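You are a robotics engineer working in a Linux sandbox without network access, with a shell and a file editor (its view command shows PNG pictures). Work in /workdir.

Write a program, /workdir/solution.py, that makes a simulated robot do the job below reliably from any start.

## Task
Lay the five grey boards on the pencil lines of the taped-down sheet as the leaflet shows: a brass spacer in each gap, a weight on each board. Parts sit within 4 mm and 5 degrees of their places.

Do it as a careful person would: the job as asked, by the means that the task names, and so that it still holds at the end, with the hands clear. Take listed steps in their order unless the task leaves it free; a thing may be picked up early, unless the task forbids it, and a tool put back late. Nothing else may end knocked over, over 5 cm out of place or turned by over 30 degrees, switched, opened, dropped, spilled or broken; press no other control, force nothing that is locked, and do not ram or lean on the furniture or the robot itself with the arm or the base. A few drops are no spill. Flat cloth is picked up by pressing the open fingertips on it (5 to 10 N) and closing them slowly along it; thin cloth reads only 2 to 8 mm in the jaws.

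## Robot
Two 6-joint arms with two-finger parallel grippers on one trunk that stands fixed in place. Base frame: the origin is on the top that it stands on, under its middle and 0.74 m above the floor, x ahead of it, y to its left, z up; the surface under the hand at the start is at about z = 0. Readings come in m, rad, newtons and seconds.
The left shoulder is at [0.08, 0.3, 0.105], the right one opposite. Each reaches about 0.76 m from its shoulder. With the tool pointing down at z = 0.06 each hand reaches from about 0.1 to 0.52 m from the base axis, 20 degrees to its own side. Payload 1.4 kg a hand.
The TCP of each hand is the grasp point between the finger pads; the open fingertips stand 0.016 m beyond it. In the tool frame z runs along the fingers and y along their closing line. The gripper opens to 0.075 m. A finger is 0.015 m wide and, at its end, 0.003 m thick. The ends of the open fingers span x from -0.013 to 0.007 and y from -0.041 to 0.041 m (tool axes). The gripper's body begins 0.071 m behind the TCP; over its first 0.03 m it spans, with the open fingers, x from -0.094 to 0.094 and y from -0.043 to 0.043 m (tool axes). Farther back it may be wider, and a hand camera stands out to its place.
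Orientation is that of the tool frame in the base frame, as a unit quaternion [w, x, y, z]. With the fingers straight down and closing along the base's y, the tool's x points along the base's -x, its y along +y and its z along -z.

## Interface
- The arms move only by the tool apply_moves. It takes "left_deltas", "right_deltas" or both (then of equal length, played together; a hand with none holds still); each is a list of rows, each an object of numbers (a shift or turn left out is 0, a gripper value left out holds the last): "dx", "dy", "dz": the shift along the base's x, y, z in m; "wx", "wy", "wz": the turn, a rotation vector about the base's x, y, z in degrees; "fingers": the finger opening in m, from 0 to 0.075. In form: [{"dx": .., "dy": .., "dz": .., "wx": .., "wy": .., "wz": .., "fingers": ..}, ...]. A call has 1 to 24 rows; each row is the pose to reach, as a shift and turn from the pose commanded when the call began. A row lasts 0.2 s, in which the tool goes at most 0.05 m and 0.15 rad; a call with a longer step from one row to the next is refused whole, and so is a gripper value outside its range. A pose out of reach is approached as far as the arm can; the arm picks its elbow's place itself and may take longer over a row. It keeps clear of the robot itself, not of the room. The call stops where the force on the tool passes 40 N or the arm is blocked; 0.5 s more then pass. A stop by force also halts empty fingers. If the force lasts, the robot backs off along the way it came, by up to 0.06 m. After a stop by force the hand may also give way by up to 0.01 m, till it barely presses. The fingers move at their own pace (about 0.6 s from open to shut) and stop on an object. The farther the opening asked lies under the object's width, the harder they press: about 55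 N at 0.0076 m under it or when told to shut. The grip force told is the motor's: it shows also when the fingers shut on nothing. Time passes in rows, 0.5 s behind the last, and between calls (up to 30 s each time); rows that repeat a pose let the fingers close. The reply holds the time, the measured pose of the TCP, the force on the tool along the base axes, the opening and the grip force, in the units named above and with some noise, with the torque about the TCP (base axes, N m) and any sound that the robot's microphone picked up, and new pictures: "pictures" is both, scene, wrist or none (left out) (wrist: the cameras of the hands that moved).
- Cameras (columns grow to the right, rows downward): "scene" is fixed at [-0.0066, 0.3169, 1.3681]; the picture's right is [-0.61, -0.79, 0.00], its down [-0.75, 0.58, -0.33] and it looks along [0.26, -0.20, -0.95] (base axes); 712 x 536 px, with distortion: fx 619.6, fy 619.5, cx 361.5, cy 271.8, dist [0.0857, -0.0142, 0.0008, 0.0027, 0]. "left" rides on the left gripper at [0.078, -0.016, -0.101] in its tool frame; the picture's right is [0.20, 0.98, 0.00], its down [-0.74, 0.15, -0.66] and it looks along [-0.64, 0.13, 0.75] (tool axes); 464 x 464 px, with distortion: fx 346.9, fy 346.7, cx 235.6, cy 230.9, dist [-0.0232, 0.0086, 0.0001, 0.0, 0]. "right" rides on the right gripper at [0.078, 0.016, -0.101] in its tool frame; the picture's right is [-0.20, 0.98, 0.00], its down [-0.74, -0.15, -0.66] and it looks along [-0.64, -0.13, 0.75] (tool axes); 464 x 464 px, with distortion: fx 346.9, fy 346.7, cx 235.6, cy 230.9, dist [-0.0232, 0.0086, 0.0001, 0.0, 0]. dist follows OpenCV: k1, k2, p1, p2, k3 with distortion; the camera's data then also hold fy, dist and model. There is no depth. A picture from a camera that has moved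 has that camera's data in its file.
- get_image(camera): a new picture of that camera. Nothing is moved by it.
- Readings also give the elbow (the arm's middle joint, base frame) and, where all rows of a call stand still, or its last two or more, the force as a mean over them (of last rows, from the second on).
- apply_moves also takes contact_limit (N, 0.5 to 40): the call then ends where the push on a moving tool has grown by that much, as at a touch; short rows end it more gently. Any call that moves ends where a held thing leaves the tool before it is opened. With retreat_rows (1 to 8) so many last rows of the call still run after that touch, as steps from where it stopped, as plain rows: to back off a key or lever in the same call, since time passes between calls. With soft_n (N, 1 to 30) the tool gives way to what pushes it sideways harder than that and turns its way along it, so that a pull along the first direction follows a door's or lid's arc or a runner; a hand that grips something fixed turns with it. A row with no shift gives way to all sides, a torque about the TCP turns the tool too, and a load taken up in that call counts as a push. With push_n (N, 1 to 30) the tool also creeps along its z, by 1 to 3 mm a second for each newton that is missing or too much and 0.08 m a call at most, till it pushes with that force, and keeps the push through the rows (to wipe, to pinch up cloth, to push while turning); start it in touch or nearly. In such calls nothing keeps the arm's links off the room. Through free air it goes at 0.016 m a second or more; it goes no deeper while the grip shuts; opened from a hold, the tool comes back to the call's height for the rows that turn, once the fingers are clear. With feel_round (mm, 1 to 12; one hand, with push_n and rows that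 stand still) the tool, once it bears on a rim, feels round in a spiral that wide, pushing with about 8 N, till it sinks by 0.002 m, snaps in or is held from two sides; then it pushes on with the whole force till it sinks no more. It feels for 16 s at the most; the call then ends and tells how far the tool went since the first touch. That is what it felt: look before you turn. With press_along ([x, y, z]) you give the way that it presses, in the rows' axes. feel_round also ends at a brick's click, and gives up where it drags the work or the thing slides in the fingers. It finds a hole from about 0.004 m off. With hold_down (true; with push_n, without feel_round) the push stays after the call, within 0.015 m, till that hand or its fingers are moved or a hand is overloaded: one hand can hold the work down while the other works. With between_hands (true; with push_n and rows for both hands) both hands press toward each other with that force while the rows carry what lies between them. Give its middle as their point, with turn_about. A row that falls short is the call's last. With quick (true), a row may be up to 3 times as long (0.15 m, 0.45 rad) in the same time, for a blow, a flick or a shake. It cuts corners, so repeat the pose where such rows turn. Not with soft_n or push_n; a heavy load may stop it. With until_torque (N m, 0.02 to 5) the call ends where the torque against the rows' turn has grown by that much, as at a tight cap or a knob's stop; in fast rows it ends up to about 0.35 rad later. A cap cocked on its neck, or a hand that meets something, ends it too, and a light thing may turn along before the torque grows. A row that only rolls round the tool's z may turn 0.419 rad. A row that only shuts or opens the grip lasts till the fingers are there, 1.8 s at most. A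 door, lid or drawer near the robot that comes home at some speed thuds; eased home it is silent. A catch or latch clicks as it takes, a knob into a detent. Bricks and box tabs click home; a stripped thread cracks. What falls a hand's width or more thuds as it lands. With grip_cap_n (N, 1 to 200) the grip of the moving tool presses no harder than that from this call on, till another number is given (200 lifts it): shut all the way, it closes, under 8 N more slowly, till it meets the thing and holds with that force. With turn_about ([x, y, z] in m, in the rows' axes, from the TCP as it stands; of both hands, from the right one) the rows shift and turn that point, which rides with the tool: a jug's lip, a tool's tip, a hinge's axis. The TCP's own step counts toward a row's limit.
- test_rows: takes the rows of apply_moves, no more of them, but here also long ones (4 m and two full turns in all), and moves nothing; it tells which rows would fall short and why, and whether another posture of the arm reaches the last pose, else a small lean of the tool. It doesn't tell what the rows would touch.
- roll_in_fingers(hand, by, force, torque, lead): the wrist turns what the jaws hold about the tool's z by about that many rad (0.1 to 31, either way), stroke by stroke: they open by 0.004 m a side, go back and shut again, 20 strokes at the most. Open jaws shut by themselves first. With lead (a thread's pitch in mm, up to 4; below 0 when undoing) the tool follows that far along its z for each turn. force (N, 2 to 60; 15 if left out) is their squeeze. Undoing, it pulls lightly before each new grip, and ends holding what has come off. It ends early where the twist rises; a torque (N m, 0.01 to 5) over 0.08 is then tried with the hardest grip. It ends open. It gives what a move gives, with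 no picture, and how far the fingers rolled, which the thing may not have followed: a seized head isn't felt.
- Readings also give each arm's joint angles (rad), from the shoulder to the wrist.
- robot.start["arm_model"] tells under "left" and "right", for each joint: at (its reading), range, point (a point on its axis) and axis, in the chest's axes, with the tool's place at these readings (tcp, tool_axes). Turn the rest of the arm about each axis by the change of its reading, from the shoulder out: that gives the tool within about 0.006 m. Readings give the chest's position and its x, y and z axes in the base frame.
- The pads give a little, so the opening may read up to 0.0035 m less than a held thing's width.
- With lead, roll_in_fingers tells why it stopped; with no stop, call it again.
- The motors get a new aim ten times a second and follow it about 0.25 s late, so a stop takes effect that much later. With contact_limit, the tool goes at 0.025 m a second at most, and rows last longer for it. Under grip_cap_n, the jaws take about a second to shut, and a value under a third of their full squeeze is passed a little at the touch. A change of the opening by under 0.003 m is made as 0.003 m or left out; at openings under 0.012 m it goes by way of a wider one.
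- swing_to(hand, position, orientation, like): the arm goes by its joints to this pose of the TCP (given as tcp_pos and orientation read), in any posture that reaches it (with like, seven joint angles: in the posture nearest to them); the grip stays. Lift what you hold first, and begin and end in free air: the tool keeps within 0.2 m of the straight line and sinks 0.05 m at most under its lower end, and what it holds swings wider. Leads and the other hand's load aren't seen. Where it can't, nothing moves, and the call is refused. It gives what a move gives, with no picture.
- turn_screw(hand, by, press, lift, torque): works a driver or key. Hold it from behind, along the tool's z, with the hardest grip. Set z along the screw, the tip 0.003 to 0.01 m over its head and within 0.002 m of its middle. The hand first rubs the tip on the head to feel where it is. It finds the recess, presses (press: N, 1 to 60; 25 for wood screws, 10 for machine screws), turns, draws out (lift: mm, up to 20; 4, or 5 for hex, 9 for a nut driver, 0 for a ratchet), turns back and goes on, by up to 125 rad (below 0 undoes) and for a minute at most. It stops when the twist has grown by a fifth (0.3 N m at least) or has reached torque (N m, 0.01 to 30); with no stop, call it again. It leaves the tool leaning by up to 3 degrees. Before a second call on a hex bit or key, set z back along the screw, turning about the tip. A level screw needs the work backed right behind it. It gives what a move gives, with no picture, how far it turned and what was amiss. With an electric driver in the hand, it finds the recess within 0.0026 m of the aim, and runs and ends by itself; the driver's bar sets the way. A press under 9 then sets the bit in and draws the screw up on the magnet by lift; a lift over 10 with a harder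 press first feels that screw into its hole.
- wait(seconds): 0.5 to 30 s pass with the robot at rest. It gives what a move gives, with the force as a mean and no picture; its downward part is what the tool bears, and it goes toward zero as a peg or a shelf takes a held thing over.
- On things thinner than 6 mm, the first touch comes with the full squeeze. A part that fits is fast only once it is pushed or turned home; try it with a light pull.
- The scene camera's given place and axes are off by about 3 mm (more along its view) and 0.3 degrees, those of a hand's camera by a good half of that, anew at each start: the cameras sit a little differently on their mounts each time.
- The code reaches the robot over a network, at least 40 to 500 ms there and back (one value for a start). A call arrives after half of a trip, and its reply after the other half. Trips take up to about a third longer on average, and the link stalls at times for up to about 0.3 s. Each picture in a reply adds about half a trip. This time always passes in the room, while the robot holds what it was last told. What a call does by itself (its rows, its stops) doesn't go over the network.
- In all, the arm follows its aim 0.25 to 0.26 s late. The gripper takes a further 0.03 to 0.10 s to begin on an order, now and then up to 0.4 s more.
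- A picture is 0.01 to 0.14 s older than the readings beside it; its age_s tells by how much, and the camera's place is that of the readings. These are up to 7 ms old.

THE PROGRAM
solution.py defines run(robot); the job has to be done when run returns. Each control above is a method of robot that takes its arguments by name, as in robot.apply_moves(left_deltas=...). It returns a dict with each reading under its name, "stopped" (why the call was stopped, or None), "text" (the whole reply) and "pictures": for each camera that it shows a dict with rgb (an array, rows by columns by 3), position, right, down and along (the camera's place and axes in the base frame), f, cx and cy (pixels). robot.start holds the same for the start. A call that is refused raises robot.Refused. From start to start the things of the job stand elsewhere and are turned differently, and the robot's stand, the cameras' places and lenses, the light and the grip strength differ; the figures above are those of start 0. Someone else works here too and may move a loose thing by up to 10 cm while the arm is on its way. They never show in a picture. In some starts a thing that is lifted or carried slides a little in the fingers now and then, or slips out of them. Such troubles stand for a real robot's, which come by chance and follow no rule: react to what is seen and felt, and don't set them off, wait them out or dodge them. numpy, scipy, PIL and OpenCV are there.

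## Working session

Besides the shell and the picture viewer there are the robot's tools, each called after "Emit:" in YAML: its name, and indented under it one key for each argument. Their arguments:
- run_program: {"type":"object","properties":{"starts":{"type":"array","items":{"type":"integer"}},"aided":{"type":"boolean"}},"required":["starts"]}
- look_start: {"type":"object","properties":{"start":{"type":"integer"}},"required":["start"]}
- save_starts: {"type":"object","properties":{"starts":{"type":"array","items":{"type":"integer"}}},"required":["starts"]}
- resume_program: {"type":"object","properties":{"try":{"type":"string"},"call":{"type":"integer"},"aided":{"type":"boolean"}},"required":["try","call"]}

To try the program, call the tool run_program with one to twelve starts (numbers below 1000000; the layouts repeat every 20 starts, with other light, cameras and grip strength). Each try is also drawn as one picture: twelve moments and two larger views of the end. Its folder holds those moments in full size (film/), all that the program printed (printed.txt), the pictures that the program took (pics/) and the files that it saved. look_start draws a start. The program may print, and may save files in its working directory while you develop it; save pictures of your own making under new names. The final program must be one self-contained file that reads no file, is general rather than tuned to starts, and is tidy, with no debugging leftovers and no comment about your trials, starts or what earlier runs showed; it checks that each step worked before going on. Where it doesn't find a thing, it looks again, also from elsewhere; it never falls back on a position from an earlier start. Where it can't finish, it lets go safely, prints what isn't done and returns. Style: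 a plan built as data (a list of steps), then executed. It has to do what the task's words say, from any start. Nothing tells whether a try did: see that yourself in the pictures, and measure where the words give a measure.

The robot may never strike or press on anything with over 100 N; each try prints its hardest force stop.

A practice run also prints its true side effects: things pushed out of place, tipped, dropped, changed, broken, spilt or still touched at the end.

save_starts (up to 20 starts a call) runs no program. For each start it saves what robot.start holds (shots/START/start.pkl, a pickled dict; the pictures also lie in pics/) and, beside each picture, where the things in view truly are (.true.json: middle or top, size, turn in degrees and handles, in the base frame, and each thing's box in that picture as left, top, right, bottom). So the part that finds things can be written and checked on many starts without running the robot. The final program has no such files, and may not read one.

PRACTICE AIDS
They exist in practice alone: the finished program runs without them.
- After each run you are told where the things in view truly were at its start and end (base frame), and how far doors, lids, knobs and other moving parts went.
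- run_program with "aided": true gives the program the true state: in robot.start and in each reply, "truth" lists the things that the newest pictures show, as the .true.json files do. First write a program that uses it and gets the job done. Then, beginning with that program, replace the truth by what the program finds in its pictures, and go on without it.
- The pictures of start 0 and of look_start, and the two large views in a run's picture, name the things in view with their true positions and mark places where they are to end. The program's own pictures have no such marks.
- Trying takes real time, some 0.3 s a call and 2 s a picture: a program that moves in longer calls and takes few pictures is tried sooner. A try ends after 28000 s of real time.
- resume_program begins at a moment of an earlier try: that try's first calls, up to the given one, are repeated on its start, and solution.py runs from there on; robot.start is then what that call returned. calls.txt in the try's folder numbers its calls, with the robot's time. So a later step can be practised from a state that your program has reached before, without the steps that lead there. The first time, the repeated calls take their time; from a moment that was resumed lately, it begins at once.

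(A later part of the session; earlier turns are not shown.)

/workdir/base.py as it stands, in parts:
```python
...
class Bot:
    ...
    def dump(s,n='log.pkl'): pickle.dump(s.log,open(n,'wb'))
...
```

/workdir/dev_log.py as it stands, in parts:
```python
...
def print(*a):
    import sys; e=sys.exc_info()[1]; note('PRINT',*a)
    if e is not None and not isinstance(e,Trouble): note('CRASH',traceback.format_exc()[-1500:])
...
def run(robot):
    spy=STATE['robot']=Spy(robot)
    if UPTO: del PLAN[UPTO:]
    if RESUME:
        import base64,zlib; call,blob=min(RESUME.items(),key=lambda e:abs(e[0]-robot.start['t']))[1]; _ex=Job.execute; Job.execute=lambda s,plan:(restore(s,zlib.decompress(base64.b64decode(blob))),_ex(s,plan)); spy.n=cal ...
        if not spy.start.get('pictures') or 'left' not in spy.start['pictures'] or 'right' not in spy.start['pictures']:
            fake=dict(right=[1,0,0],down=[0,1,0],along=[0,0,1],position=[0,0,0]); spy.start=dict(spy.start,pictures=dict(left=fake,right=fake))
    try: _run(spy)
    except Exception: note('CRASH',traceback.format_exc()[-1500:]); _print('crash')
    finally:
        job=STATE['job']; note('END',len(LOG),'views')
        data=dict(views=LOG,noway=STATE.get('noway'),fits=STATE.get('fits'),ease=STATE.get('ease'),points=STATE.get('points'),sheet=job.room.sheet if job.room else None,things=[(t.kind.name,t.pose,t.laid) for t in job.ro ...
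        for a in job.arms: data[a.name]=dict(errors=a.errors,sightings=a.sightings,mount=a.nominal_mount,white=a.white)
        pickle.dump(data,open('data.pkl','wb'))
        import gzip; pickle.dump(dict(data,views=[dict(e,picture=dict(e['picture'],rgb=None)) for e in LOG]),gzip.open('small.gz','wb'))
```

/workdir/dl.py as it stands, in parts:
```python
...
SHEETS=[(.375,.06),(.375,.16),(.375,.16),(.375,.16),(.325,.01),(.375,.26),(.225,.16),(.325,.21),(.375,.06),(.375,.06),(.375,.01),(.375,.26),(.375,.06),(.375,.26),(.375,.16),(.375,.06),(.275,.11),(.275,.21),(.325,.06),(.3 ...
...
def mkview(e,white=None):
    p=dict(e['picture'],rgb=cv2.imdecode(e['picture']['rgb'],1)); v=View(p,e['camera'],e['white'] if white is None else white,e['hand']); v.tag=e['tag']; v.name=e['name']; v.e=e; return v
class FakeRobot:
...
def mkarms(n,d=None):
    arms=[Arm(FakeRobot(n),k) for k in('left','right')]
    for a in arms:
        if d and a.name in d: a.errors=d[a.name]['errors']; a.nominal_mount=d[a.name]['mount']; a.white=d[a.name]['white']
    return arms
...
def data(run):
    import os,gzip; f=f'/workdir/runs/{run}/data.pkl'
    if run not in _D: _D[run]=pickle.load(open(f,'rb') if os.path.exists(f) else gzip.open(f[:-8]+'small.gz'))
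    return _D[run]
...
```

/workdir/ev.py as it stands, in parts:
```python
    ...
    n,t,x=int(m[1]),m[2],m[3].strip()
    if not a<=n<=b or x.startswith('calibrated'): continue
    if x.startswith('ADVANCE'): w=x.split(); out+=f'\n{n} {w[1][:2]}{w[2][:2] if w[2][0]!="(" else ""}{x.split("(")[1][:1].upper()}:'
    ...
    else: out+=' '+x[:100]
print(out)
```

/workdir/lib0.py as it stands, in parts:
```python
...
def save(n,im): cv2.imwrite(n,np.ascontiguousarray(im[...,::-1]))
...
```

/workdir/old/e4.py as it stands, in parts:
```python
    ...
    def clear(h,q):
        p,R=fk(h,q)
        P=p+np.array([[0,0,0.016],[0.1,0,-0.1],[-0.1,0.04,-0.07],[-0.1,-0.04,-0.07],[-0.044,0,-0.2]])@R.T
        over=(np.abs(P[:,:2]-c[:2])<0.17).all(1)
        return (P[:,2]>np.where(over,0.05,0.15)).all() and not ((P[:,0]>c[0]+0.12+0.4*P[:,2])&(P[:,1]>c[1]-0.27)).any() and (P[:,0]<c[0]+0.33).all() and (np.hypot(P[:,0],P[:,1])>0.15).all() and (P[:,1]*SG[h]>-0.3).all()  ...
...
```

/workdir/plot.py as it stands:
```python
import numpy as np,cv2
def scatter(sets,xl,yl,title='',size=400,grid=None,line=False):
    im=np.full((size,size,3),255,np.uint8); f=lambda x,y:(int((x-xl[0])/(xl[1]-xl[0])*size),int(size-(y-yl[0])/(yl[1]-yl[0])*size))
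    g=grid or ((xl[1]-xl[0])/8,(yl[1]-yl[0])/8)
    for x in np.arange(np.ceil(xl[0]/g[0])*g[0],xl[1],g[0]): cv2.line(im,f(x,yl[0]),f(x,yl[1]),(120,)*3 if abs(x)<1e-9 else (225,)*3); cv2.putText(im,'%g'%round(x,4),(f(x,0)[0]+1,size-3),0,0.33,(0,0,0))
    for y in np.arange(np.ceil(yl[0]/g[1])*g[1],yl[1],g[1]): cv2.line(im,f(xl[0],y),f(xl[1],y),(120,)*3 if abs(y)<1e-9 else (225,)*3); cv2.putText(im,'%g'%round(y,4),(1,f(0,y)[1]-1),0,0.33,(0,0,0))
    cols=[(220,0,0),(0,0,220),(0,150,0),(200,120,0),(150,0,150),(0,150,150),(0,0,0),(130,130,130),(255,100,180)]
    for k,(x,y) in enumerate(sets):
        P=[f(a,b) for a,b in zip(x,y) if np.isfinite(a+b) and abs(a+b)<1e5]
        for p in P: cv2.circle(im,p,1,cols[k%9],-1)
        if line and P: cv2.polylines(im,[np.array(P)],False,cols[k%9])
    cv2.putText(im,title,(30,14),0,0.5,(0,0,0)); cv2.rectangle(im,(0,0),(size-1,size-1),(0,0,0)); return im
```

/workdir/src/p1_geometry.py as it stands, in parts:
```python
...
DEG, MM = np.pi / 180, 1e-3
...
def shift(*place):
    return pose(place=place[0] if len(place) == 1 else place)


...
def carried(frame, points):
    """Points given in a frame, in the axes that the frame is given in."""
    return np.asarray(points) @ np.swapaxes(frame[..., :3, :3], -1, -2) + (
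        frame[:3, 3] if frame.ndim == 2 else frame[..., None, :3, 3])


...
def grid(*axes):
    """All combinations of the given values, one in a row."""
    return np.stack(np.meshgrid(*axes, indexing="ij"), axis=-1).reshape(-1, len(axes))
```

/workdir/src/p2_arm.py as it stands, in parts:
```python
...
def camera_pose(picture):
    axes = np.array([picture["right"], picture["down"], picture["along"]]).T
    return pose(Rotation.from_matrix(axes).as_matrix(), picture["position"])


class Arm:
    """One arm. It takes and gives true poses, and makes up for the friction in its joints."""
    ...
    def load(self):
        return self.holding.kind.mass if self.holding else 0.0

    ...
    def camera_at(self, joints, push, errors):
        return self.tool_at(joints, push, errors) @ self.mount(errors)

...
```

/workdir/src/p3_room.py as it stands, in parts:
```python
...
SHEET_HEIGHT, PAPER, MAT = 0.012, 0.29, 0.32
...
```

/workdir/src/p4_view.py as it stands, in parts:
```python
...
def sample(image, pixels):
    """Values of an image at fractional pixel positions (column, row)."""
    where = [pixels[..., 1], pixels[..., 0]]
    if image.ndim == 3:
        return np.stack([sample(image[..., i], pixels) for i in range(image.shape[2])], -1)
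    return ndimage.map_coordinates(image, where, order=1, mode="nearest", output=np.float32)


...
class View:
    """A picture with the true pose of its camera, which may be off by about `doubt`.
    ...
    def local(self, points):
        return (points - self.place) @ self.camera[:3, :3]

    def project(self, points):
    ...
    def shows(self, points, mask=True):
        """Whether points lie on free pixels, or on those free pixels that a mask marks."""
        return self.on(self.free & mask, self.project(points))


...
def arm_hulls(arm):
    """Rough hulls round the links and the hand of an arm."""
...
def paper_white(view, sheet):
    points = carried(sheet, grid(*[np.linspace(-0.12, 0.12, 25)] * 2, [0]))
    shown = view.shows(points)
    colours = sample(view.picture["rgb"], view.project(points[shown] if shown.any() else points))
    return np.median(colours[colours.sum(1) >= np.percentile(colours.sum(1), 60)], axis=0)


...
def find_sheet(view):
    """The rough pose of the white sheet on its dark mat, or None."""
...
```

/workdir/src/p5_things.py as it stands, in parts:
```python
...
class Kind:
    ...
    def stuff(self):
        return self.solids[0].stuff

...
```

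```bash
cd /workdir && sed -i "s/if not a<=n<=b or x.startswith('calibrated'): continue/if not a<=n<=b or x.startswith(('calibrated','TEXT None stops so far')): continue/; s/^print(out)/print(out[:6000])/" ev.py && cat > t100.py <<'E'
from dl import *
run='029_start169'; d=data(run); E=d['views']
ims=[]
for i in (11,14,20,26,32,36,40,43):
    e=E[i]; im=cv2.imdecode(e['picture']['rgb'],1); cv2.putText(im,str(i),(5,20),0,.7,(255,0,0),2); ims.append(cv2.resize(im,(400,400)))
cv2.imwrite('v/a.png',np.vstack([np.hstack(ims[:4]),np.hstack(ims[4:])])[...,::-1])
print(d['sheet']); print(d['right']['errors']/np.array([DEG]*6)); print(d['right']['white'],d['left']['white'],len(d['right']['sightings']))
E
python t100.py
```

```text
[[1.   0.   0.   0.36]
 [0.   1.   0.   0.06]
 [0.   0.   1.   0.01]
 [0.   0.   0.   1.  ]]
[[ 0.39 -0.25 -0.32 -0.93  0.91 -1.37]
 [ 0.    0.03  0.1   0.22  0.16  0.  ]
 [ 0.    0.17 -0.    0.04  0.16  0.04]
 [-0.07 -0.01  0.01 -0.01  0.   -0.04]
 [-0.05 -0.44  0.   -0.74 -0.3   0.06]
 [ 0.08 -0.19 -0.08  0.11  0.16 -0.13]]
[254.98 254.96 254.99] [194.19 200.83 211.66] 10
```

View /workdir/v/a.png

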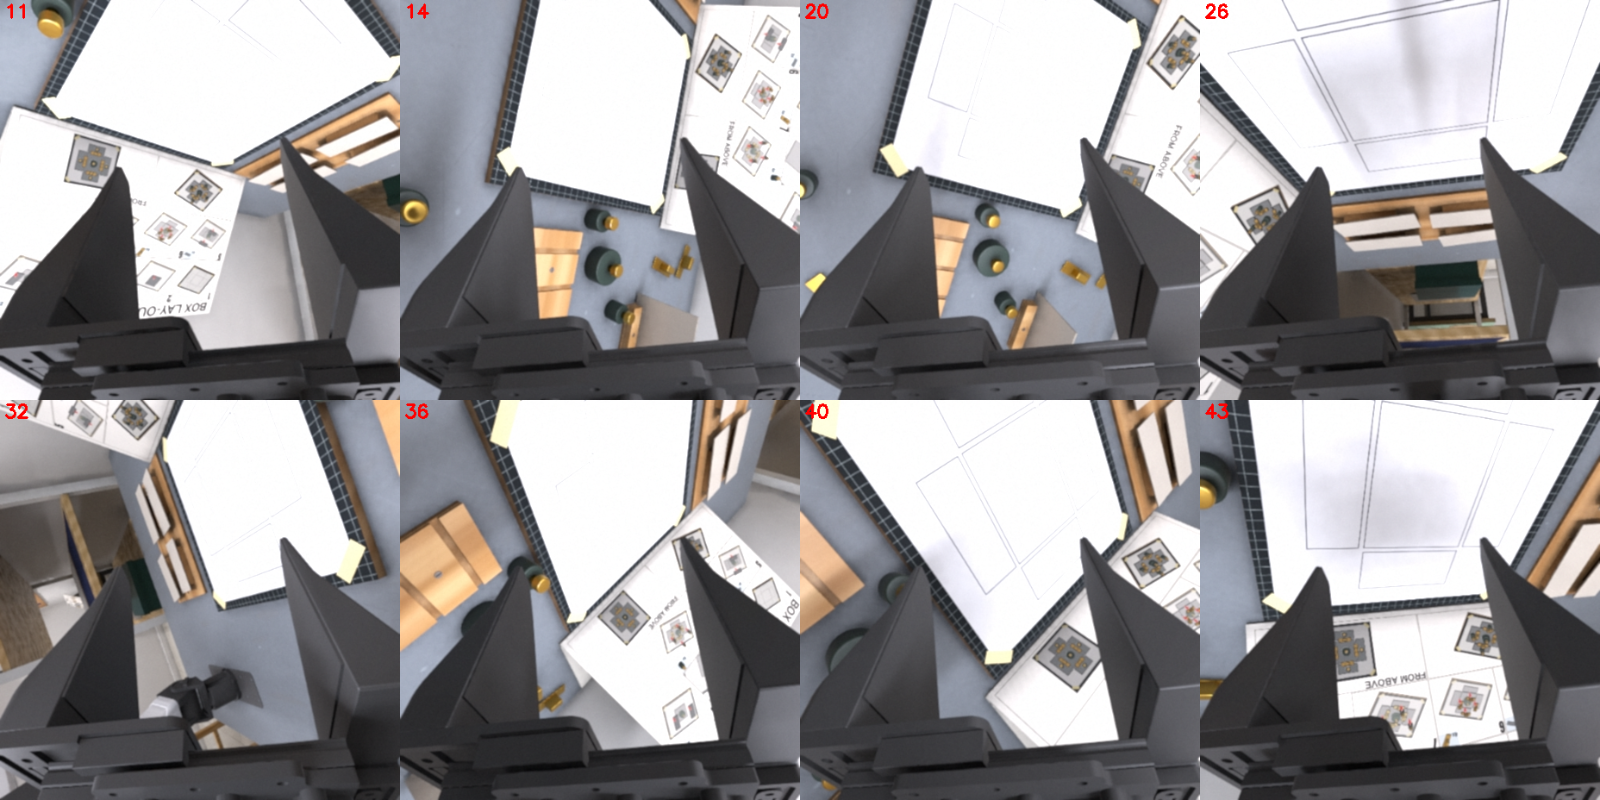

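```bash
cd /workdir && ls shots | tr '\n' ' '; cat > t101.py <<'E'
from dl import *
import os,gzip
for r in sorted(glob.glob('runs/*/small.gz')):
    d=pickle.load(gzip.open(r)); w=[e['white'] for e in d['views'] if e['name']=='scene' and e['white'] is not None]
    print(r[5:17],d['left']['white'].round(),d['right']['white'].round(),w[0].round() if w else '')
E
python t101.py; cat shots/0/pics/*left.json | head -30 | tr -d '\n '
```

```text
0 1 10 11 12 13 14 15 16 17 18 19 2 3 4 5 6 7 8 9 028_start149 [205. 207. 211.] [217. 223. 228.] 
029_start162 [207. 204. 206.] [193. 192. 193.] [202. 201. 206.]
029_start164 [217. 214. 215.] [212. 211. 213.] [205. 206. 210.]
029_start165 [219. 219. 228.] [202. 206. 213.] [203. 209. 213.]
029_start166 [204. 199. 196.] [219. 226. 236.] [196. 198. 204.]
029_start167 [243. 233. 228.] [250. 251. 253.] [253. 241. 222.]
029_start169 [194. 201. 212.] [255. 255. 255.] [232. 233. 244.]
029_start170 [254. 255. 255.] [205. 215. 222.] [227. 235. 241.]
029_start171 [201. 205. 210.] [213. 212. 214.] [219. 217. 218.]
029_start173 [213. 214. 209.] [216. 215. 210.] [186. 185. 176.]
029_start174 [182. 186. 194.] [197. 195. 213.] [186. 186. 195.]
029_start178 [220. 222. 221.] [226. 221. 217.] [238. 239. 240.]
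{"position":[0.3205,0.2812,0.2205],"right":[-0.2038,0.979,-0.0017],"down":[0.7455,0.1564,0.6478],"along":[0.6345,0.1307,-0.7618],"f":346.9,"cx":235.6,"cy":230.9,"fy":346.7,"dist":[-0.0232,0.0086,0.0001,0.0,0],"model":"radial","age_s":0.038}
```

Emit:
save_starts:
  starts: [169,200,201,202,203,204,205,206,207,208,209,210,211,212,213,214,215,216,217,218]

```text
shots/169: start.pkl, pics/000_scene.true.json, pics/000_right.true.json, pics/000_left.true.json
shots/200: start.pkl, pics/000_scene.true.json, pics/000_right.true.json, pics/000_left.true.json
shots/201: start.pkl, pics/000_scene.true.json, pics/000_right.true.json, pics/000_left.true.json
shots/202: start.pkl, pics/000_scene.true.json, pics/000_right.true.json, pics/000_left.true.json
shots/203: start.pkl, pics/000_scene.true.json, pics/000_right.true.json, pics/000_left.true.json
shots/204: start.pkl, pics/000_scene.true.json, pics/000_right.true.json, pics/000_left.true.json
shots/205: start.pkl, pics/000_scene.true.json, pics/000_right.true.json, pics/000_left.true.json
shots/206: start.pkl, pics/000_scene.true.json, pics/000_right.true.json, pics/000_left.true.json
shots/207: start.pkl, pics/000_scene.true.json, pics/000_right.true.json, pics/000_left.true.json
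shots/208: start.pkl, pics/000_scene.true.json, pics/000_right.true.json, pics/000_left.true.json
shots/209: start.pkl, pics/000_scene.true.json, pics/000_right.true.json, pics/000_left.true.json
shots/210: start.pkl, pics/000_scene.true.json, pics/000_right.true.json, pics/000_left.true.json
shots/211: start.pkl, pics/000_scene.true.json, pics/000_right.true.json, pics/000_left.true.json
shots/212: start.pkl, pics/000_scene.true.json, pics/000_right.true.json, pics/000_left.true.json
shots/213: start.pkl, pics/000_scene.true.json, pics/000_right.true.json, pics/000_left.true.json
shots/214: start.pkl, pics/000_scene.true.json, pics/000_right.true.json, pics/000_left.true.json
shots/215: start.pkl, pics/000_scene.true.json, pics/000_right.true.json, pics/000_left.true.json
shots/216: start.pkl, pics/000_scene.true.json, pics/000_right.true.json, pics/000_left.true.json
shots/217: start.pkl, pics/000_scene.true.json, pics/000_right.true.json, pics/000_left.true.json
shots/218: start.pkl, pics/000_scene.true.json, pics/000_right.true.json, pics/000_left.true.json
```

Emit:
save_starts:
  starts: [170,167,219,220,221,222,223,224,225,226,227,228,229,230,231,232,233,234,235,236]

```text
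shots/170: start.pkl, pics/000_scene.true.json, pics/000_right.true.json, pics/000_left.true.json
shots/167: start.pkl, pics/000_scene.true.json, pics/000_right.true.json, pics/000_left.true.json
shots/219: start.pkl, pics/000_scene.true.json, pics/000_right.true.json, pics/000_left.true.json
shots/220: start.pkl, pics/000_scene.true.json, pics/000_right.true.json, pics/000_left.true.json
shots/221: start.pkl, pics/000_scene.true.json, pics/000_right.true.json, pics/000_left.true.json
shots/222: start.pkl, pics/000_scene.true.json, pics/000_right.true.json, pics/000_left.true.json
shots/223: start.pkl, pics/000_scene.true.json, pics/000_right.true.json, pics/000_left.true.json
shots/224: start.pkl, pics/000_scene.true.json, pics/000_right.true.json, pics/000_left.true.json
shots/225: start.pkl, pics/000_scene.true.json, pics/000_right.true.json, pics/000_left.true.json
shots/226: start.pkl, pics/000_scene.true.json, pics/000_right.true.json, pics/000_left.true.json
shots/227: start.pkl, pics/000_scene.true.json, pics/000_right.true.json, pics/000_left.true.json
shots/228: start.pkl, pics/000_scene.true.json, pics/000_right.true.json, pics/000_left.true.json
shots/229: start.pkl, pics/000_scene.true.json, pics/000_right.true.json, pics/000_left.true.json
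shots/230: start.pkl, pics/000_scene.true.json, pics/000_right.true.json, pics/000_left.true.json
shots/231: start.pkl, pics/000_scene.true.json, pics/000_right.true.json, pics/000_left.true.json
shots/232: start.pkl, pics/000_scene.true.json, pics/000_right.true.json, pics/000_left.true.json
shots/233: start.pkl, pics/000_scene.true.json, pics/000_right.true.json, pics/000_left.true.json
shots/234: start.pkl, pics/000_scene.true.json, pics/000_right.true.json, pics/000_left.true.json
shots/235: start.pkl, pics/000_scene.true.json, pics/000_right.true.json, pics/000_left.true.json
shots/236: start.pkl, pics/000_scene.true.json, pics/000_right.true.json, pics/000_left.true.json
```

Emit:
save_starts:
  starts: [237,238,239,240,241,242,243,244,245,246,247,248,249,250,251,252,253,254,255,256]

```text
shots/237: start.pkl, pics/000_scene.true.json, pics/000_right.true.json, pics/000_left.true.json
shots/238: start.pkl, pics/000_scene.true.json, pics/000_right.true.json, pics/000_left.true.json
shots/239: start.pkl, pics/000_scene.true.json, pics/000_right.true.json, pics/000_left.true.json
shots/240: start.pkl, pics/000_scene.true.json, pics/000_right.true.json, pics/000_left.true.json
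shots/241: start.pkl, pics/000_scene.true.json, pics/000_right.true.json, pics/000_left.true.json
shots/242: start.pkl, pics/000_scene.true.json, pics/000_right.true.json, pics/000_left.true.json
shots/243: start.pkl, pics/000_scene.true.json, pics/000_right.true.json, pics/000_left.true.json
shots/244: start.pkl, pics/000_scene.true.json, pics/000_right.true.json, pics/000_left.true.json
shots/245: start.pkl, pics/000_scene.true.json, pics/000_right.true.json, pics/000_left.true.json
shots/246: start.pkl, pics/000_scene.true.json, pics/000_right.true.json, pics/000_left.true.json
shots/247: start.pkl, pics/000_scene.true.json, pics/000_right.true.json, pics/000_left.true.json
shots/248: start.pkl, pics/000_scene.true.json, pics/000_right.true.json, pics/000_left.true.json
shots/249: start.pkl, pics/000_scene.true.json, pics/000_right.true.json, pics/000_left.true.json
shots/250: start.pkl, pics/000_scene.true.json, pics/000_right.true.json, pics/000_left.true.json
shots/251: start.pkl, pics/000_scene.true.json, pics/000_right.true.json, pics/000_left.true.json
shots/252: start.pkl, pics/000_scene.true.json, pics/000_right.true.json, pics/000_left.true.json
shots/253: start.pkl, pics/000_scene.true.json, pics/000_right.true.json, pics/000_left.true.json
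shots/254: start.pkl, pics/000_scene.true.json, pics/000_right.true.json, pics/000_left.true.json
shots/255: start.pkl, pics/000_scene.true.json, pics/000_right.true.json, pics/000_left.true.json
shots/256: start.pkl, pics/000_scene.true.json, pics/000_right.true.json, pics/000_left.true.json
```

Emit:
save_starts:
  starts: [257,258,259,260,261,262,263,264,265,266,267,268,269,270,271,272,273,274,275,276]

```text
shots/257: start.pkl, pics/000_scene.true.json, pics/000_right.true.json, pics/000_left.true.json
shots/258: start.pkl, pics/000_scene.true.json, pics/000_right.true.json, pics/000_left.true.json
shots/259: start.pkl, pics/000_scene.true.json, pics/000_right.true.json, pics/000_left.true.json
shots/260: start.pkl, pics/000_scene.true.json, pics/000_right.true.json, pics/000_left.true.json
shots/261: start.pkl, pics/000_scene.true.json, pics/000_right.true.json, pics/000_left.true.json
shots/262: start.pkl, pics/000_scene.true.json, pics/000_right.true.json, pics/000_left.true.json
shots/263: start.pkl, pics/000_scene.true.json, pics/000_right.true.json, pics/000_left.true.json
shots/264: start.pkl, pics/000_scene.true.json, pics/000_right.true.json, pics/000_left.true.json
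shots/265: start.pkl, pics/000_scene.true.json, pics/000_right.true.json, pics/000_left.true.json
shots/266: start.pkl, pics/000_scene.true.json, pics/000_right.true.json, pics/000_left.true.json
shots/267: start.pkl, pics/000_scene.true.json, pics/000_right.true.json, pics/000_left.true.json
shots/268: start.pkl, pics/000_scene.true.json, pics/000_right.true.json, pics/000_left.true.json
shots/269: start.pkl, pics/000_scene.true.json, pics/000_right.true.json, pics/000_left.true.json
shots/270: start.pkl, pics/000_scene.true.json, pics/000_right.true.json, pics/000_left.true.json
shots/271: start.pkl, pics/000_scene.true.json, pics/000_right.true.json, pics/000_left.true.json
shots/272: start.pkl, pics/000_scene.true.json, pics/000_right.true.json, pics/000_left.true.json
shots/273: start.pkl, pics/000_scene.true.json, pics/000_right.true.json, pics/000_left.true.json
shots/274: start.pkl, pics/000_scene.true.json, pics/000_right.true.json, pics/000_left.true.json
shots/275: start.pkl, pics/000_scene.true.json, pics/000_right.true.json, pics/000_left.true.json
shots/276: start.pkl, pics/000_scene.true.json, pics/000_right.true.json, pics/000_left.true.json
```

```bash
cd /workdir && cat > t102.py <<'E'
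from dl import *
import os
rows=[]
for n in sorted(int(x) for x in os.listdir('shots')):
    s=pickle.load(open(f'shots/{n}/start.pkl','rb')); r=[n]
    sheet=shift(*SHEETS[n%20],SHEET_HEIGHT)
    for c in('scene','left','right'):
        p=s['pictures'][c]; im=cv2.GaussianBlur(p['rgb'].astype(np.float32),(0,0),1.5); L=np.log(im+3)
        warm=L[...,0]-L[...,2]; m=(warm<-0.09)&(warm>-0.4)&(im[...,1]>80)&(im[...,1]<200)
        t=np.percentile(im[m][:,1],60) if m.sum()>500 else np.nan
        v=View(p,camera_pose(p)); pts=carried(sheet,grid(*[np.linspace(-.11,.11,25)]*2,[0])); ok=v.shows(pts)&(v.local(pts)[:,2]>0)
        col=sample(p['rgb'],v.project(pts[ok])); col=col[col.min(1)>140]
        w=np.percentile(col[:,1],80) if len(col)>20 else np.nan
        r+=[t,w,(p['rgb'].min(2)>252).mean()*100]
    rows.append(r)
R=np.array(rows); np.save('v/expo.npy',R)
for i,c in enumerate(('scene','left','right')):
    t,w,s=R[:,1+3*i:4+3*i].T; ok=(w<245)
    print(c,'table pct',np.nanpercentile(t,[0,5,25,50,75,90,95,100]),'paper',np.nanpercentile(w,[0,5,25,50,75,90,95,100]),np.isfinite(w).sum(),'ratio',np.nanpercentile((w/t)[ok],[10,50,90]))
    print('  bright',[(int(R[j,0]),round(t[j]),w[j].round()) for j in np.argsort(-np.nan_to_num(t))[:10]])
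    print('  sat',[(int(R[j,0]),t[j].round(),w[j].round()) for j in np.where(w>248)[0]])
    print('  dark',[(int(R[j,0]),t[j].round(),w[j].round()) for j in np.argsort(w)[:5]])
E
python t102.py | sed 's/np.float64//g'
```

```text
scene table pct [ 82.66  87.22  98.44 106.8  124.93 133.15 137.38 140.4 ] paper [161.87 176.13 190.   206.2  226.62 240.2  243.1  255.  ] 100 ratio [1.74 1.84 2.27]
  bright [(14, 140, (208.0)), (253, 140, (255.0)), (210, 140, (237.0)), (233, 136, (243.0)), (269, 136, (247.0)), (251, 134, (242.0)), (231, 132, (249.0)), (169, 131, (228.0)), (208, 131, (238.0)), (170, 130, (228.0))]
  sat [(17, (85.0), (253.0)), (220, (89.0), (255.0)), (231, (132.0), (249.0)), (253, (140.0), (255.0))]
  dark [(12, (111.0), (162.0)), (237, (nan), (163.0)), (262, (91.0), (165.0)), (238, (95.0), (173.0)), (225, (nan), (176.0))]
left table pct [ 84.25  87.66  96.7  104.15 112.8  138.41 143.19 157.61] paper [172.77 179.08 201.05 211.6  237.84 254.9  255.   255.  ] 64 ratio [1.96 2.13 2.2 ]
  bright [(231, 158, (255.0)), (14, 147, (179.0)), (5, 141, (nan)), (170, 139, (nan)), (219, 138, (nan)), (233, 131, (255.0)), (211, 130, (nan)), (210, 115, (nan)), (232, 113, (245.0)), (1, 112, (236.0))]
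  sat [(212, (nan), (255.0)), (215, (nan), (255.0)), (217, (nan), (255.0)), (220, (nan), (255.0)), (222, (nan), (255.0)), (231, (158.0), (255.0)), (233, (131.0), (255.0)), (253, (nan), (255.0)), (271, (nan), (255.0)), (273, (nan), (252.0))]
  dark [(12, (87.0), (173.0)), (202, (nan), (177.0)), (207, (nan), (178.0)), (14, (147.0), (179.0)), (234, (88.0), (180.0))]
right table pct [106.17 109.04 123.89 137.92 147.29 165.46 173.41 182.68] paper [nan nan nan nan nan nan nan nan] 0 ratio nan
  bright [(208, 183, (nan)), (169, 176, (nan)), (215, 173, (nan)), (200, 171, (nan)), (269, 165, (nan)), (233, 164, (nan)), (210, 159, (nan)), (220, 153, (nan)), (254, 150, (nan)), (214, 148, (nan))]
  sat []
  dark [(239, (124.0), (nan)), (251, (nan), (nan)), (250, (nan), (nan)), (249, (147.0), (nan)), (248, (nan), (nan))]
numpy/lib/_nanfunctions_impl.py:1406: RuntimeWarning: All-NaN slice encountered
  return _nanquantile_unchecked(
numpy/lib/_nanfunctions_impl.py:1616: RuntimeWarning: Mean of empty slice
  return np.nanmean(a, axis, out=out, keepdims=keepdims)
```

```bash
cd /workdir && python ev.py 029_start170 0 2000 80 | cut -c1-2500; python ev.py 029_start171 0 2000 80 | cut -c1-1200
```

```text
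 stock10
118 flboM: Rc13t11w2 l53(.72,2mm,0°) w2.1 put l55(.65,3mm,0°) => 0.85 [-0.7 3.3 0.2] [-0.2 0.3 0.3]
143 flboM: l57(.00,0mm,0°) !the floor board is not where it was thought to be stock10 stock11 stock10 l113(.00,0mm,0°) !the floor board is not where it was thought to be stock10 l119(.00,0mm,0°) !the floor board is not where it was thought to be stock10 stock11 stock11 l173(.00,0mm,0°) !the floor board is not where it was thought to be stock11 stock11 stock11 stock9 !no floor board was found stock10 l272(.00,0mm,0°) !the floor board is not where it was thought to be stock10 stock10 stock11 l328(.00,0mm,0°) !the floor board is not where it was thought to be stock11 l334(.00,0mm,0°) !the floor board is not where it was thought to be stock12 stock12 stock11 l389(.00,0mm,0°) !the floor board is not where it was thought to be stock11 stock11 stock10 stock10 !no floor board was found !too many tries to lay floor board (middle). !lay floor board (middle), lay large weight (middle), lay long wall (ri END 490 views
 stock14
120 flboM: Rc11t30w2 l53(.91,1mm,0°) w1.8 put l55(.84,5mm,4°) => 1.27 [1.5 4.9 0.1] [-0.2 0.4 -3.9]
146 flboM: l57(.81,1mm,1°) pushL[010]t0 l59(.89,2mm,1°) => 1.43 [2.1 -5.3 0.0] [0.4 0.5 -0.1]
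161 flboM: l61(.81,0mm,0°) pushL[0-10]t14 l63(.86,0mm,1°) => 0.54 [2.1 -0.4 0.1] [-1.1 0.8 -0.6]
178 flboM: l65(.85,1mm,0°) pushL[100]t20 l67(.89,1mm,0°) => 0.23 [0.4 -0.9 0.3] [-0.3 -0.2 0.1]
194 laweM: Lc2t20w18 l69(.92,1mm,1°) w17.2 p71(.87,1mm,1°) p72(.87,0mm,0°) put l73(.87,2mm,0°) => 0.42 [1.7 0.2 0.2] [-0.1 0.4 -0.2]
218 lowaR: Lc15t20w50 l75(.92,1mm,0°) w49.4 p77(.37,2mm,4°) p78(.34,0mm,0°) put l79(.85,0mm,1°) => 0.48 [-0.2 -0.1 0.2] [0.0 -0.5 0.7] stock14
274 lowaL: Lc12t20w50 l97(.90,1mm,0°) w49.4 p99(.73,0mm,0°) p100(.62,0mm,0°) put l101(.87,1mm,1°) => 0.46 [0.5 1.1 0.1] [0.8 -0.6 0.2]
297 shwaF: Lc43t10w50 l103(.93,1mm,0°) w49.7 p105(.48,1mm,1°) p106(.79,0mm,0°) put l107(.89,1mm,1°) => 0.64 [1.4 0.3 -0.1] [0.5 -0.2 -0.3]
319 shwaN: Lc11t10w50 l109(.93,1mm,0°) w49.1 <329 STOP stopped in row 13 (left hand): the held thing left the tool; the commanded > !the left arm stopped short (stopped in row 13 (left hand): the held th p111(.00,0mm,0°) p112(.00,0mm,0°) put stock13 l117(.60,1mm,1°) => 0.53 [1.4 1.0 0.0] [0.6 0.3 0.0] stock13 NOWAY right [5.0 41.6 46.3 66.9 118.4 46.2] [135.5 -16.1 106.2 75.4 110.7 56.5] stock14 stock14 !no short wall was found stock14 l212(.76,1mm,1°) => 0.18 [0.3 -0.7 -0.1] [-0.3 -0.9 -0.1] l214(.84,1mm,1°) => 0.48 [0.4 -0.1 0.4] [0.9 -0.2 0.7] stock14 stock15 stock14 !no long wall was found stock14 l307(.85,0mm,1°) => 0.43 [0.3 -0.3 0.2] [0.1 -0.0 0.7] stock14 NOWAY right [138.6 -19.7 116.8 83.4 127.1 92.3] [4.2 9.1 84.7 62.5 82.1 -15.9] NOWAY right [138.6 -19.7 116.8 83.4 127.1 92.3] [-12.4 38.9 41.9 74.5 93.5 8.1] NOWAY right [138.6 -19.7 116.8 83.4 127.1 92.3] [15.3 33.1 50.7 79.3 70.8 -45.7] NOWAY right [138.6 -19.7 116.8 83.4 127.1 92.3] [2.1 44.6 41.3 73.3 121.1 54.2] NOWAY right [138.6 -19.7 116.8 83.4 127.1 92.3] [-11.9 27.5 71.3 44.6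 95.7 8.2] NOWAY right [138.6 -19.7 116.8 83.4 127.1 92.3] [-30.0 35.3 57.3 62.8 61.4 -45.9] NOWAY right [138.6 -19.7 116.8 83.4 127.1 92.3
```

```bash
cd /workdir && grep -n "PAPER\b\|MAT\b\|SHEET_HEIGHT =" src/*.py | head -20; grep -n "white" src/p3* src/p9*; ls -la runs/*/data.pkl | awk '{print $5,$9}'; cat > t103.py <<'E'
from dl import *
import os
# cache the calibration views of all runs that still have pictures
out={}
for r in sorted(glob.glob('runs/029*/data.pkl')):
    d=pickle.load(open(r,'rb')); run=r.split('/')[1]
    out[run]=dict(views=[e for e in d['views'] if e['tag']=='calibrate'],scene=[e for e in d['views'] if e['name']=='scene'][:2],sheet=d['sheet'],left=d['left'],right=d['right'])
    pickle.dump(out[run],open(f'v/cal_{run}.pkl','wb')); out.clear()
    if run[-3:] in('169','170','171'):
        d['views']=[e if i<{'169':100,'170':115,'171':135}[run[-3:]] and (run[-3:]!='171' or i>50) else dict(e,picture=dict(e['picture'],rgb=None)) for i,e in enumerate(d['views'])]; pickle.dump(d,open(r,'wb'))
E
python t103.py; ls -la v/cal_* runs/029_start1{69,70,71}/data.pkl | awk '{print $5,$9}'
```

```text
src/p3_room.py:86:SHEET_HEIGHT, PAPER, MAT = 0.012, 0.29, 0.32
src/p3_room.py:87:MAT_BLOCK = Solid((MAT, MAT, 0.1), -0.1)
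src/p3_room.py:110:        beyond = carried(inverse(sheet), cells)[:, 0] > MAT / 2
src/p3_room.py:117:        return SHEET_HEIGHT * (np.abs(local[..., :2]).max(-1) < MAT / 2)
src/p4_view.py:199:        paper, share = under(np.abs(ring - PAPER / 2 + 0.006) < 0.006)
src/p4_view.py:200:        mat, _ = under((ring > PAPER / 2) & (ring < MAT / 2 - 0.003))
src/p5_things.py:333:    hulls = [carried(room.sheet, rectangle(MAT, MAT))]
src/p6_look.py:133:    paper = view.shadow([carried(room.sheet, rectangle(PAPER, PAPER))], 3)
src/p3_room.py:102:    def __init__(self, sheet, arms, white=None):
src/p3_room.py:104:        self.white = white  # the paper's colour in the scene camera's pictures
src/p9_job.py:157:                self.room = Room(sheet, self.arms, paper_white(scene, sheet))
13866252 runs/007_start0/data.pkl
16308832 runs/007_start1/data.pkl
17188246 runs/007_start10/data.pkl
13784801 runs/007_start11/data.pkl
15702707 runs/007_start12/data.pkl
14778479 runs/007_start13/data.pkl
15226588 runs/007_start16/data.pkl
4114616 runs/007_start17/data.pkl
15230521 runs/007_start18/data.pkl
15088552 runs/007_start3/data.pkl
15125311 runs/007_start5/data.pkl
3742786 runs/007_start6/data.pkl
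685938 runs/009_start11/data.pkl
686370 runs/009_start5/data.pkl
19592638 runs/010_start0/data.pkl
30166624 runs/010_start1/data.pkl
20534167 runs/010_start5/data.pkl
35545932 runs/010_start6/data.pkl
16367980 runs/011_start0/data.pkl
9511629 runs/012_start0/data.pkl
10953575 runs/012_start10/data.pkl
11007413 runs/012_start18/data.pkl
16311759 runs/012_start3/data.pkl
39793506 runs/013_start0/data.pkl
37983899 runs/013_start18/data.pkl
5998792 runs/014_start10/data.pkl
3719656 runs/015_start10/data.pkl
26796249 runs/016_start1/data.pkl
26644668 runs/016_start10/data.pkl
24323796 runs/016_start18/data.pkl
24220909 runs/016_start25/data.pkl
26885097 runs/016_start31/data.pkl
24090049 runs/016_start53/data.pkl
20355095 runs/016_start6/data.pkl
23208560 runs/016_start79/data.pkl
1818762 runs/018_start102/data.pkl
12637339 runs/018_start104/data.pkl
14497007 runs/018_start105/data.pkl
13366008 runs/018_start106/data.pkl
13608435 runs/018_start107/data.pkl
13479210 runs/018_start108/data.pkl
15645478 runs/018_start109/data.pkl
16426609 runs/018_start111/data.pkl
16686919 runs/018_start113/data.pkl
15664226 runs/018_start116/data.pkl
13493113 runs/018_start117/data.pkl
17674134 runs/018_start118/data.pkl
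15276648 runs/019_start109/data.pkl
15395556 runs/020_start102/data.pkl
14325162 runs/020_start108/data.pkl
17164278 runs/020_start109/data.pkl
15699229 runs/020_start117/data.pkl
17056217 runs/020_start120/data.pkl
15220251 runs/020_start121/data.pkl
19253844 runs/020_start123/data.pkl
14454073 runs/020_start130/data.pkl
16251568 runs/020_start132/data.pkl
15116677 runs/020_start134/data.pkl
15465577 runs/020_start135/data.pkl
17411172 runs/020_start139/data.pkl
30273015 runs/025_start150/data.pkl
24280780 runs/026_start149/data.pkl
3971869 runs/028_start149/data.pkl
69895836 runs/029_start162/data.pkl
55800038 runs/029_start164/data.pkl
88444617 runs/029_start165/data.pkl
69986289 runs/029_start166/data.pkl
53392826 runs/029_start167/data.pkl
235118062 runs/029_start169/data.pkl
157783296 runs/029_start170/data.pkl
110129629 runs/029_start171/data.pkl
55453513 runs/029_start173/data.pkl
59855110 runs/029_start174/data.pkl
71535839 runs/029_start178/data.pkl
36604803 runs/029_start169/data.pkl
40637206 runs/029_start170/data.pkl
31211477 runs/029_start171/data.pkl
7427444 v/cal_029_start162.pkl
7837634 v/cal_029_start164.pkl
8366321 v/cal_029_start165.pkl
7746306 v/cal_029_start166.pkl
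7307133 v/cal_029_start167.pkl
14006303 v/cal_029_start169.pkl
8146422 v/cal_029_start170.pkl
7861634 v/cal_029_start171.pkl
8943690 v/cal_029_start173.pkl
8038238 v/cal_029_start174.pkl
7898790 v/cal_029_start178.pkl
```

```bash
cd /workdir && cat > t104.py <<'E'
from dl import *
def cal(run):
    d=pickle.load(open(f'v/cal_{run}.pkl','rb')); arms={a.name:a for a in mkarms(int(run.split('start')[1]),d)}
    for e in d['views']: a=arms[e['name']]; e['true']=a.camera_at(e['joints'],e['aim']-e['joints'],a.errors)
    return d,arms
CAL=[f[6:-4] for f in sorted(glob.glob('v/cal_*.pkl'))]
if __name__=='__main__':
  ring=grid(*[np.arange(-.26,.261,.008)]*2,[-.012]); ring=ring[np.abs(ring).max(1)>.18]
  band=grid(*[np.arange(-.16,.161,.001)]*2,[0]); band=band[(np.abs(band).max(1)>.149)&(np.abs(band).max(1)<.157)]
  for run in CAL:
    d,arms=cal(run)
    for nm in('left','right','scene'):
        P=[];T=[];M=[];G=[]
        for e in d['views']+d['scene'][1:]:
            if e['name']!=nm: continue
            v=mkview(dict(e,white=None)); v.camera=e.get('true',v.camera); rgb=v.picture['rgb']
            P.append(paper_white(v,d['sheet']))
            p=carried(d['sheet'],ring); c=sample(rgb,v.project(p[v.shows(p,v.stuff['table'])])); T.append(c)
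            p=carried(d['sheet'],band); c=sample(rgb,v.project(p[v.shows(p)])); M.append(c)
        P=np.median(P,0); T=np.vstack(T); T=np.median(T[T.sum(1)>np.percentile(T.sum(1),50)],0); M=np.median(np.vstack(M),0)
        print(run[-3:],nm[0],P.round(),'table',T.round(),(T/P).round(3)*100,'mat',(M/P).round(3)*100)
E
OMP_NUM_THREADS=1 python t104.py
```

```text
162 l [206. 204. 206.] table [112. 116. 121.] [54.4 56.9 58.8] mat [22.7 24.2 24.4]
162 r [193. 192. 194.] table [102. 105. 109.] [52.8 54.8 56.3] mat [21.4 22.9 23.2]
162 s [202. 201. 206.] table [104. 107. 113.] [51.5 53.4 54.7] mat [80.9 79.4 75.7]
164 l [218. 214. 215.] table [118. 121. 125.] [54.  56.5 58.3] mat [22.4 23.9 24.1]
164 r [212. 211. 213.] table [113. 117. 121.] [53.1 55.4 56.9] mat [19.6 21.1 21.4]
164 s [205. 207. 210.] table [110. 116. 121.] [53.7 56.1 57.8] mat [20.8 22.2 22.4]
165 l [219. 219. 228.] table [114. 119. 128.] [52.  54.3 56.1] mat [21.  22.5 22.9]
165 r [201. 205. 213.] table [105. 111. 118.] [52.3 54.2 55.6] mat [21.4 23.  23.3]
165 s [203. 209. 213.] table [111. 120. 126.] [54.9 57.4 59.2] mat [20.7 22.2 22.6]
166 l [204. 199. 196.] table [111. 113. 115.] [54.4 56.7 58.6] mat [21.8 23.4 23.6]
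166 r [220. 226. 237.] table [114. 122. 131.] [51.7 53.8 55.3] mat [21.7 23.3 23.8]
166 s [220. 224. 231.] table [117. 124. 132.] [53.  55.3 57. ] mat [21.7 22.8 22.4]Traceback (most recent call last):
  File "/workdir/t104.py", line 20, in <module>
    P=np.median(P,0); T=np.vstack(T); T=np.median(T[T.sum(1)>np.percentile(T.sum(1),50)],0); M=np.median(np.vstack(M),0)
                                                             ~~~~~~~~~~~~~^^^^^^^^^^^^^
    return _quantile_unchecked(
        a, q, axis, out, overwrite_input, method, keepdims, weights)
    return _ureduce(a,
                    func=_quantile_ureduce_func,
    ...<5 lines>...
                    overwrite_input=overwrite_input,
                    method=method)
    r = func(a, **kwargs)
    result = _quantile(arr,
                       quantiles=q,
    ...<2 lines>...
                       out=out,
                       weights=wgt)
    slices_having_nans = np.isnan(arr[-1, ...])
                                  ~~~^^^^^^^^^
IndexError: index -1 is out of bounds for axis 0 with size 0
```

```bash
cd /workdir && sed -n 80,125p src/p3_room.py; sed -n 135,175p src/p9_job.py; cat > t105.py <<'E'
from t104 import *
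import os
def table_col(views,sheet):
    pts=grid(*[np.arange(-.35,.351,.007)]*2,[-.012]); pts=carried(sheet,pts[(np.abs(pts).max(1)>.17)&(pts[:,0]<.16)])
    c=np.vstack([sample(v.picture['rgb'],v.project(pts[v.shows(pts)&(v.local(pts)[:,2]>0)])) for v in views])
    return c
def est(c,P):
    ok=(c[:,1]>.4*P[1])&(c[:,1]<.8*P[1])&(c[:,0]/P[0]<1.08*c[:,2]/P[2]); return np.median(c[ok],0),ok.mean()
for run in CAL:
    d,arms=cal(run)
    for nm in('left','right'):
        V=[]
        for e in d['views']:
            if e['name']==nm: v=mkview(dict(e,white=None)); v.camera=e['true']; V.append(v)
        P=np.median([paper_white(v,d['sheet']) for v in V],0); T,s=est(table_col(V,d['sheet']),P); q=T/P
        print(run[-3:],nm[0],P.round(),(q*100).round(1),'%.3f %.2f'%(np.log(q[0]/q[2]),s),end=' | ' if nm=='left' else '\n')
Q=[];D=[]
for n in sorted(int(x) for x in os.listdir('shots')):
    s=pickle.load(open(f'shots/{n}/start.pkl','rb')); R=FakeRobot(0); R.start=s; arms=[Arm(R,k) for k in('left','right')]; p=s['pictures']['scene']
    v=View(p,camera_pose(p),None,[h for a in arms for h in arm_hulls(a)]); sh=find_sheet(v); P=paper_white(v,sh); T,k=est(table_col([v],sh),P); q=T/P
    D.append([n,*((sh[:2,3]-SHEETS[n%20])*1e3),np.degrees(np.arcsin(sh[1,0]))]); Q.append([n,P.max(),q[1]*100,np.log(q[0]/q[2])*100,np.log(q[1]**2/q[0]/q[2])*50,k])
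Q=np.array(Q);D=np.array(D); print(np.percentile(Q[Q[:,1]<250],[0,10,50,90,100],axis=0)[:,1:]); print(Q[Q[:,1]>=250]); print(np.percentile(D,[0,5,50,95,100],axis=0)[:,1:])
E
OMP_NUM_THREADS=1 python t105.py
```

```text
    cells = np.unique(np.rint(points / 0.012), axis=0, return_index=True)[1]
    return np.c_[points[cells], np.zeros(len(cells))]


# ---------------------------------------------------------------- the room

SHEET_HEIGHT, PAPER, MAT = 0.012, 0.29, 0.32
MAT_BLOCK = Solid((MAT, MAT, 0.1), -0.1)
# The table's edges as seen from the sheet; walls and shelves may stand at the far and left ones.
TABLE_NEAR, TABLE_FAR, TABLE_LEFT = -0.44, 0.375, 0.55
WALL_BLOCK = Solid((2, 2, 2), -1)
STAND_POST = Solid((0.08, 0.08, 1.4), round=True)
ARM_BASE = [Solid((0.1, 0.1, 0.14), round=True), Solid((0.085, 0.205, 0.035))]
CELL, ROOM_CORNER, ROOM_CELLS = 0.01, np.array([-0.15, -0.75, 0.055]), (105, 151, 30)
LOW_CLUTTER, TALL_CLUTTER = 0.13, 0.3
FIXTURES = 0.04  # holders and racks up to this high may stand anywhere on the table
TOUCH = 1000


class Room:
    """What the arms have to keep clear of: known things, and space not yet seen to be free."""

    def __init__(self, sheet, arms, white=None):
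        self.sheet, self.things = sheet, []
        self.white = white  # the paper's colour in the scene camera's pictures
        self.fixed = [(sheet, MAT_BLOCK), (np.eye(4), STAND_POST)]
        self.fixed += [(sheet @ shift(TABLE_FAR + 1, 0, 0), WALL_BLOCK),
                       (sheet @ shift(0, TABLE_LEFT + 1.02, 0), WALL_BLOCK)]
        self.fixed += [(arm.foot, solid) for arm in arms for solid in ARM_BASE]
        cells = ROOM_CORNER + CELL * grid(*map(np.arange, ROOM_CELLS))
        beyond = carried(inverse(sheet), cells)[:, 0] > MAT / 2
        low = cells[:, 2] < np.where(beyond, TALL_CLUTTER, LOW_CLUTTER)
        self.full = (low & (self.ground(cells) == 0)).reshape(ROOM_CELLS)

    def ground(self, points):
        """The height of the table or the sheet under points."""
        local = carried(inverse(self.sheet), points)
        return SHEET_HEIGHT * (np.abs(local[..., :2]).max(-1) < MAT / 2)

    def clear_away(self, free):
        """Take cells out of the unseen space, and with them all that would float above them."""
        self.full[self.full] = ~free
        self.full = np.logical_and.accumulate(self.full, axis=2)
        self.__dict__.pop("depth", None)

    @property
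                elif isinstance(step, Look):
                    getattr(self, step.way)()
                    self.looks.add(step)
                elif self.lay(step):
                    self.looks -= set(plan[plan.index(step):])
                    self.tries[step] += 1
            except MISHAPS as trouble:
                print(f"{step}: {trouble}")
                upset = True
                self.tries[step] += 1
            if self.layout:
                self.layout.keep_only(self.room.things)

    # Getting ready.

    def find(self):
        """Draw both arms in, and find the sheet."""
        for arm in self.arms:
            rises = [raised(arm, arm.joints, rise) for rise in (0.03, 0.11) if arm.tool[2, 3] < 0.2]
            arm.follow([*rises, rest_posture(arm)])
        for scene, view in self.overviews():
            if (sheet := find_sheet(view)) is not None:
                self.room = Room(sheet, self.arms, paper_white(scene, sheet))
                self.layout = Layout(sheet)
                return
        raise Trouble("the sheet was not found")

    def calibrate(self):
        for arm in self.arms:
            if not arm.sight:
                calibrate(self.room, self.take(arm))

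    def survey(self):
        search(self.room, self.arms, GRIPS, 1, self.chance)

    def overviews(self):
        """Scene views with the arms here and there, each with a view to seek the sheet in."""
        yield (scene_view(self.arms),) * 2
        for by_hand, arm, bearing in itertools.product((False, True), self.arms, (-40, -65)):
            arm.follow([rest_posture(arm, bearing * DEG)])
            scene = scene_view(self.arms)
162 l [206. 204. 206.] [51.9 54.1 55.8] -0.073 0.51 | 162 r [193. 192. 194.] [51.1 52.9 54.4] -0.063 0.45
164 l [218. 214. 215.] [50.7 52.9 54.5] -0.073 0.54 | 164 r [212. 211. 213.] [50.  51.8 53.2] -0.063 0.50
165 l [219. 219. 228.] [49.6 51.7 53.5] -0.076 0.41 | 165 r [201. 205. 213.] [49.2 51.  52.3] -0.062 0.47
166 l [204. 199. 196.] [50.8 53.  54.6] -0.072 0.54 | 166 r [220. 226. 237.] [50.2 52.  53.3] -0.061 0.39
167 l [243. 234. 228.] [50.6 52.  53.2] -0.050 0.46 | 167 r [250. 250. 253.] [55.7 56.9 58.2] -0.044 0.45
169 l [194. 201. 212.] [51.  53.5 55.9] -0.093 0.52 | 169 r [255. 255. 255.] [55.6 57.7 62.8] -0.121 0.49
170 l [254. 255. 255.] [54.8 60.1 65.1] -0.172 0.62 | 170 r [205. 215. 222.] [51.2 54.2 56.5] -0.099 0.53
171 l [202. 205. 210.] [49.4 51.6 53.1] -0.073 0.41 | 171 r [214. 213. 214.] [53.6 55.5 57.2] -0.064 0.49
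173 l [210. 211. 207.] [47.6 49.5 50.7] -0.064 0.41 | 173 r [216. 215. 210.] [54.4 56.4 57.3] -0.052 0.49
174 l [182. 186. 194.] [48.8 50.9 52.7] -0.078 0.41 | 174 r [197. 195. 213.] [51.8 53.8 55.7] -0.071 0.44
178 l [220. 222. 221.] [53.1 55.3 56.6] -0.064 0.59 | 178 r [226. 221. 217.] [50.5 52.4 53.7] -0.061 0.54
[[166.49  50.1   -9.48  -0.39   0.42]
 [187.9   52.54  -8.19   0.19   0.58]
 [207.13  53.73  -6.55   0.52   0.66]
 [237.06  55.61  -5.32   0.84   0.74]
 [247.75  59.19  -3.81   1.     0.78]]
[[ 15.   253.76  55.69  -3.49   0.82   0.68]
 [ 17.   254.84  56.44  -1.76  -0.33   0.66]
 [210.   250.07  56.64  -9.28   0.78   0.72]
 [211.   250.11  58.15 -10.21   0.43   0.74]
 [220.   255.    57.76  -6.19   1.11   0.73]
 [231.   254.95  56.06 -12.81  -0.53   0.71]
 [233.   250.18  58.43  -9.2   -0.81   0.67]
 [253.   254.98  60.38  -6.49  -0.25   0.71]
 [269.   254.87  55.81 -11.98  -1.89   0.76]]
[[-16.   -20.     0.  ]
 [-10.   -11.     0.  ]
 [  0.    -2.     0.  ]
 [  8.05   8.     0.  ]
 [ 14.    17.     1.  ]]
```

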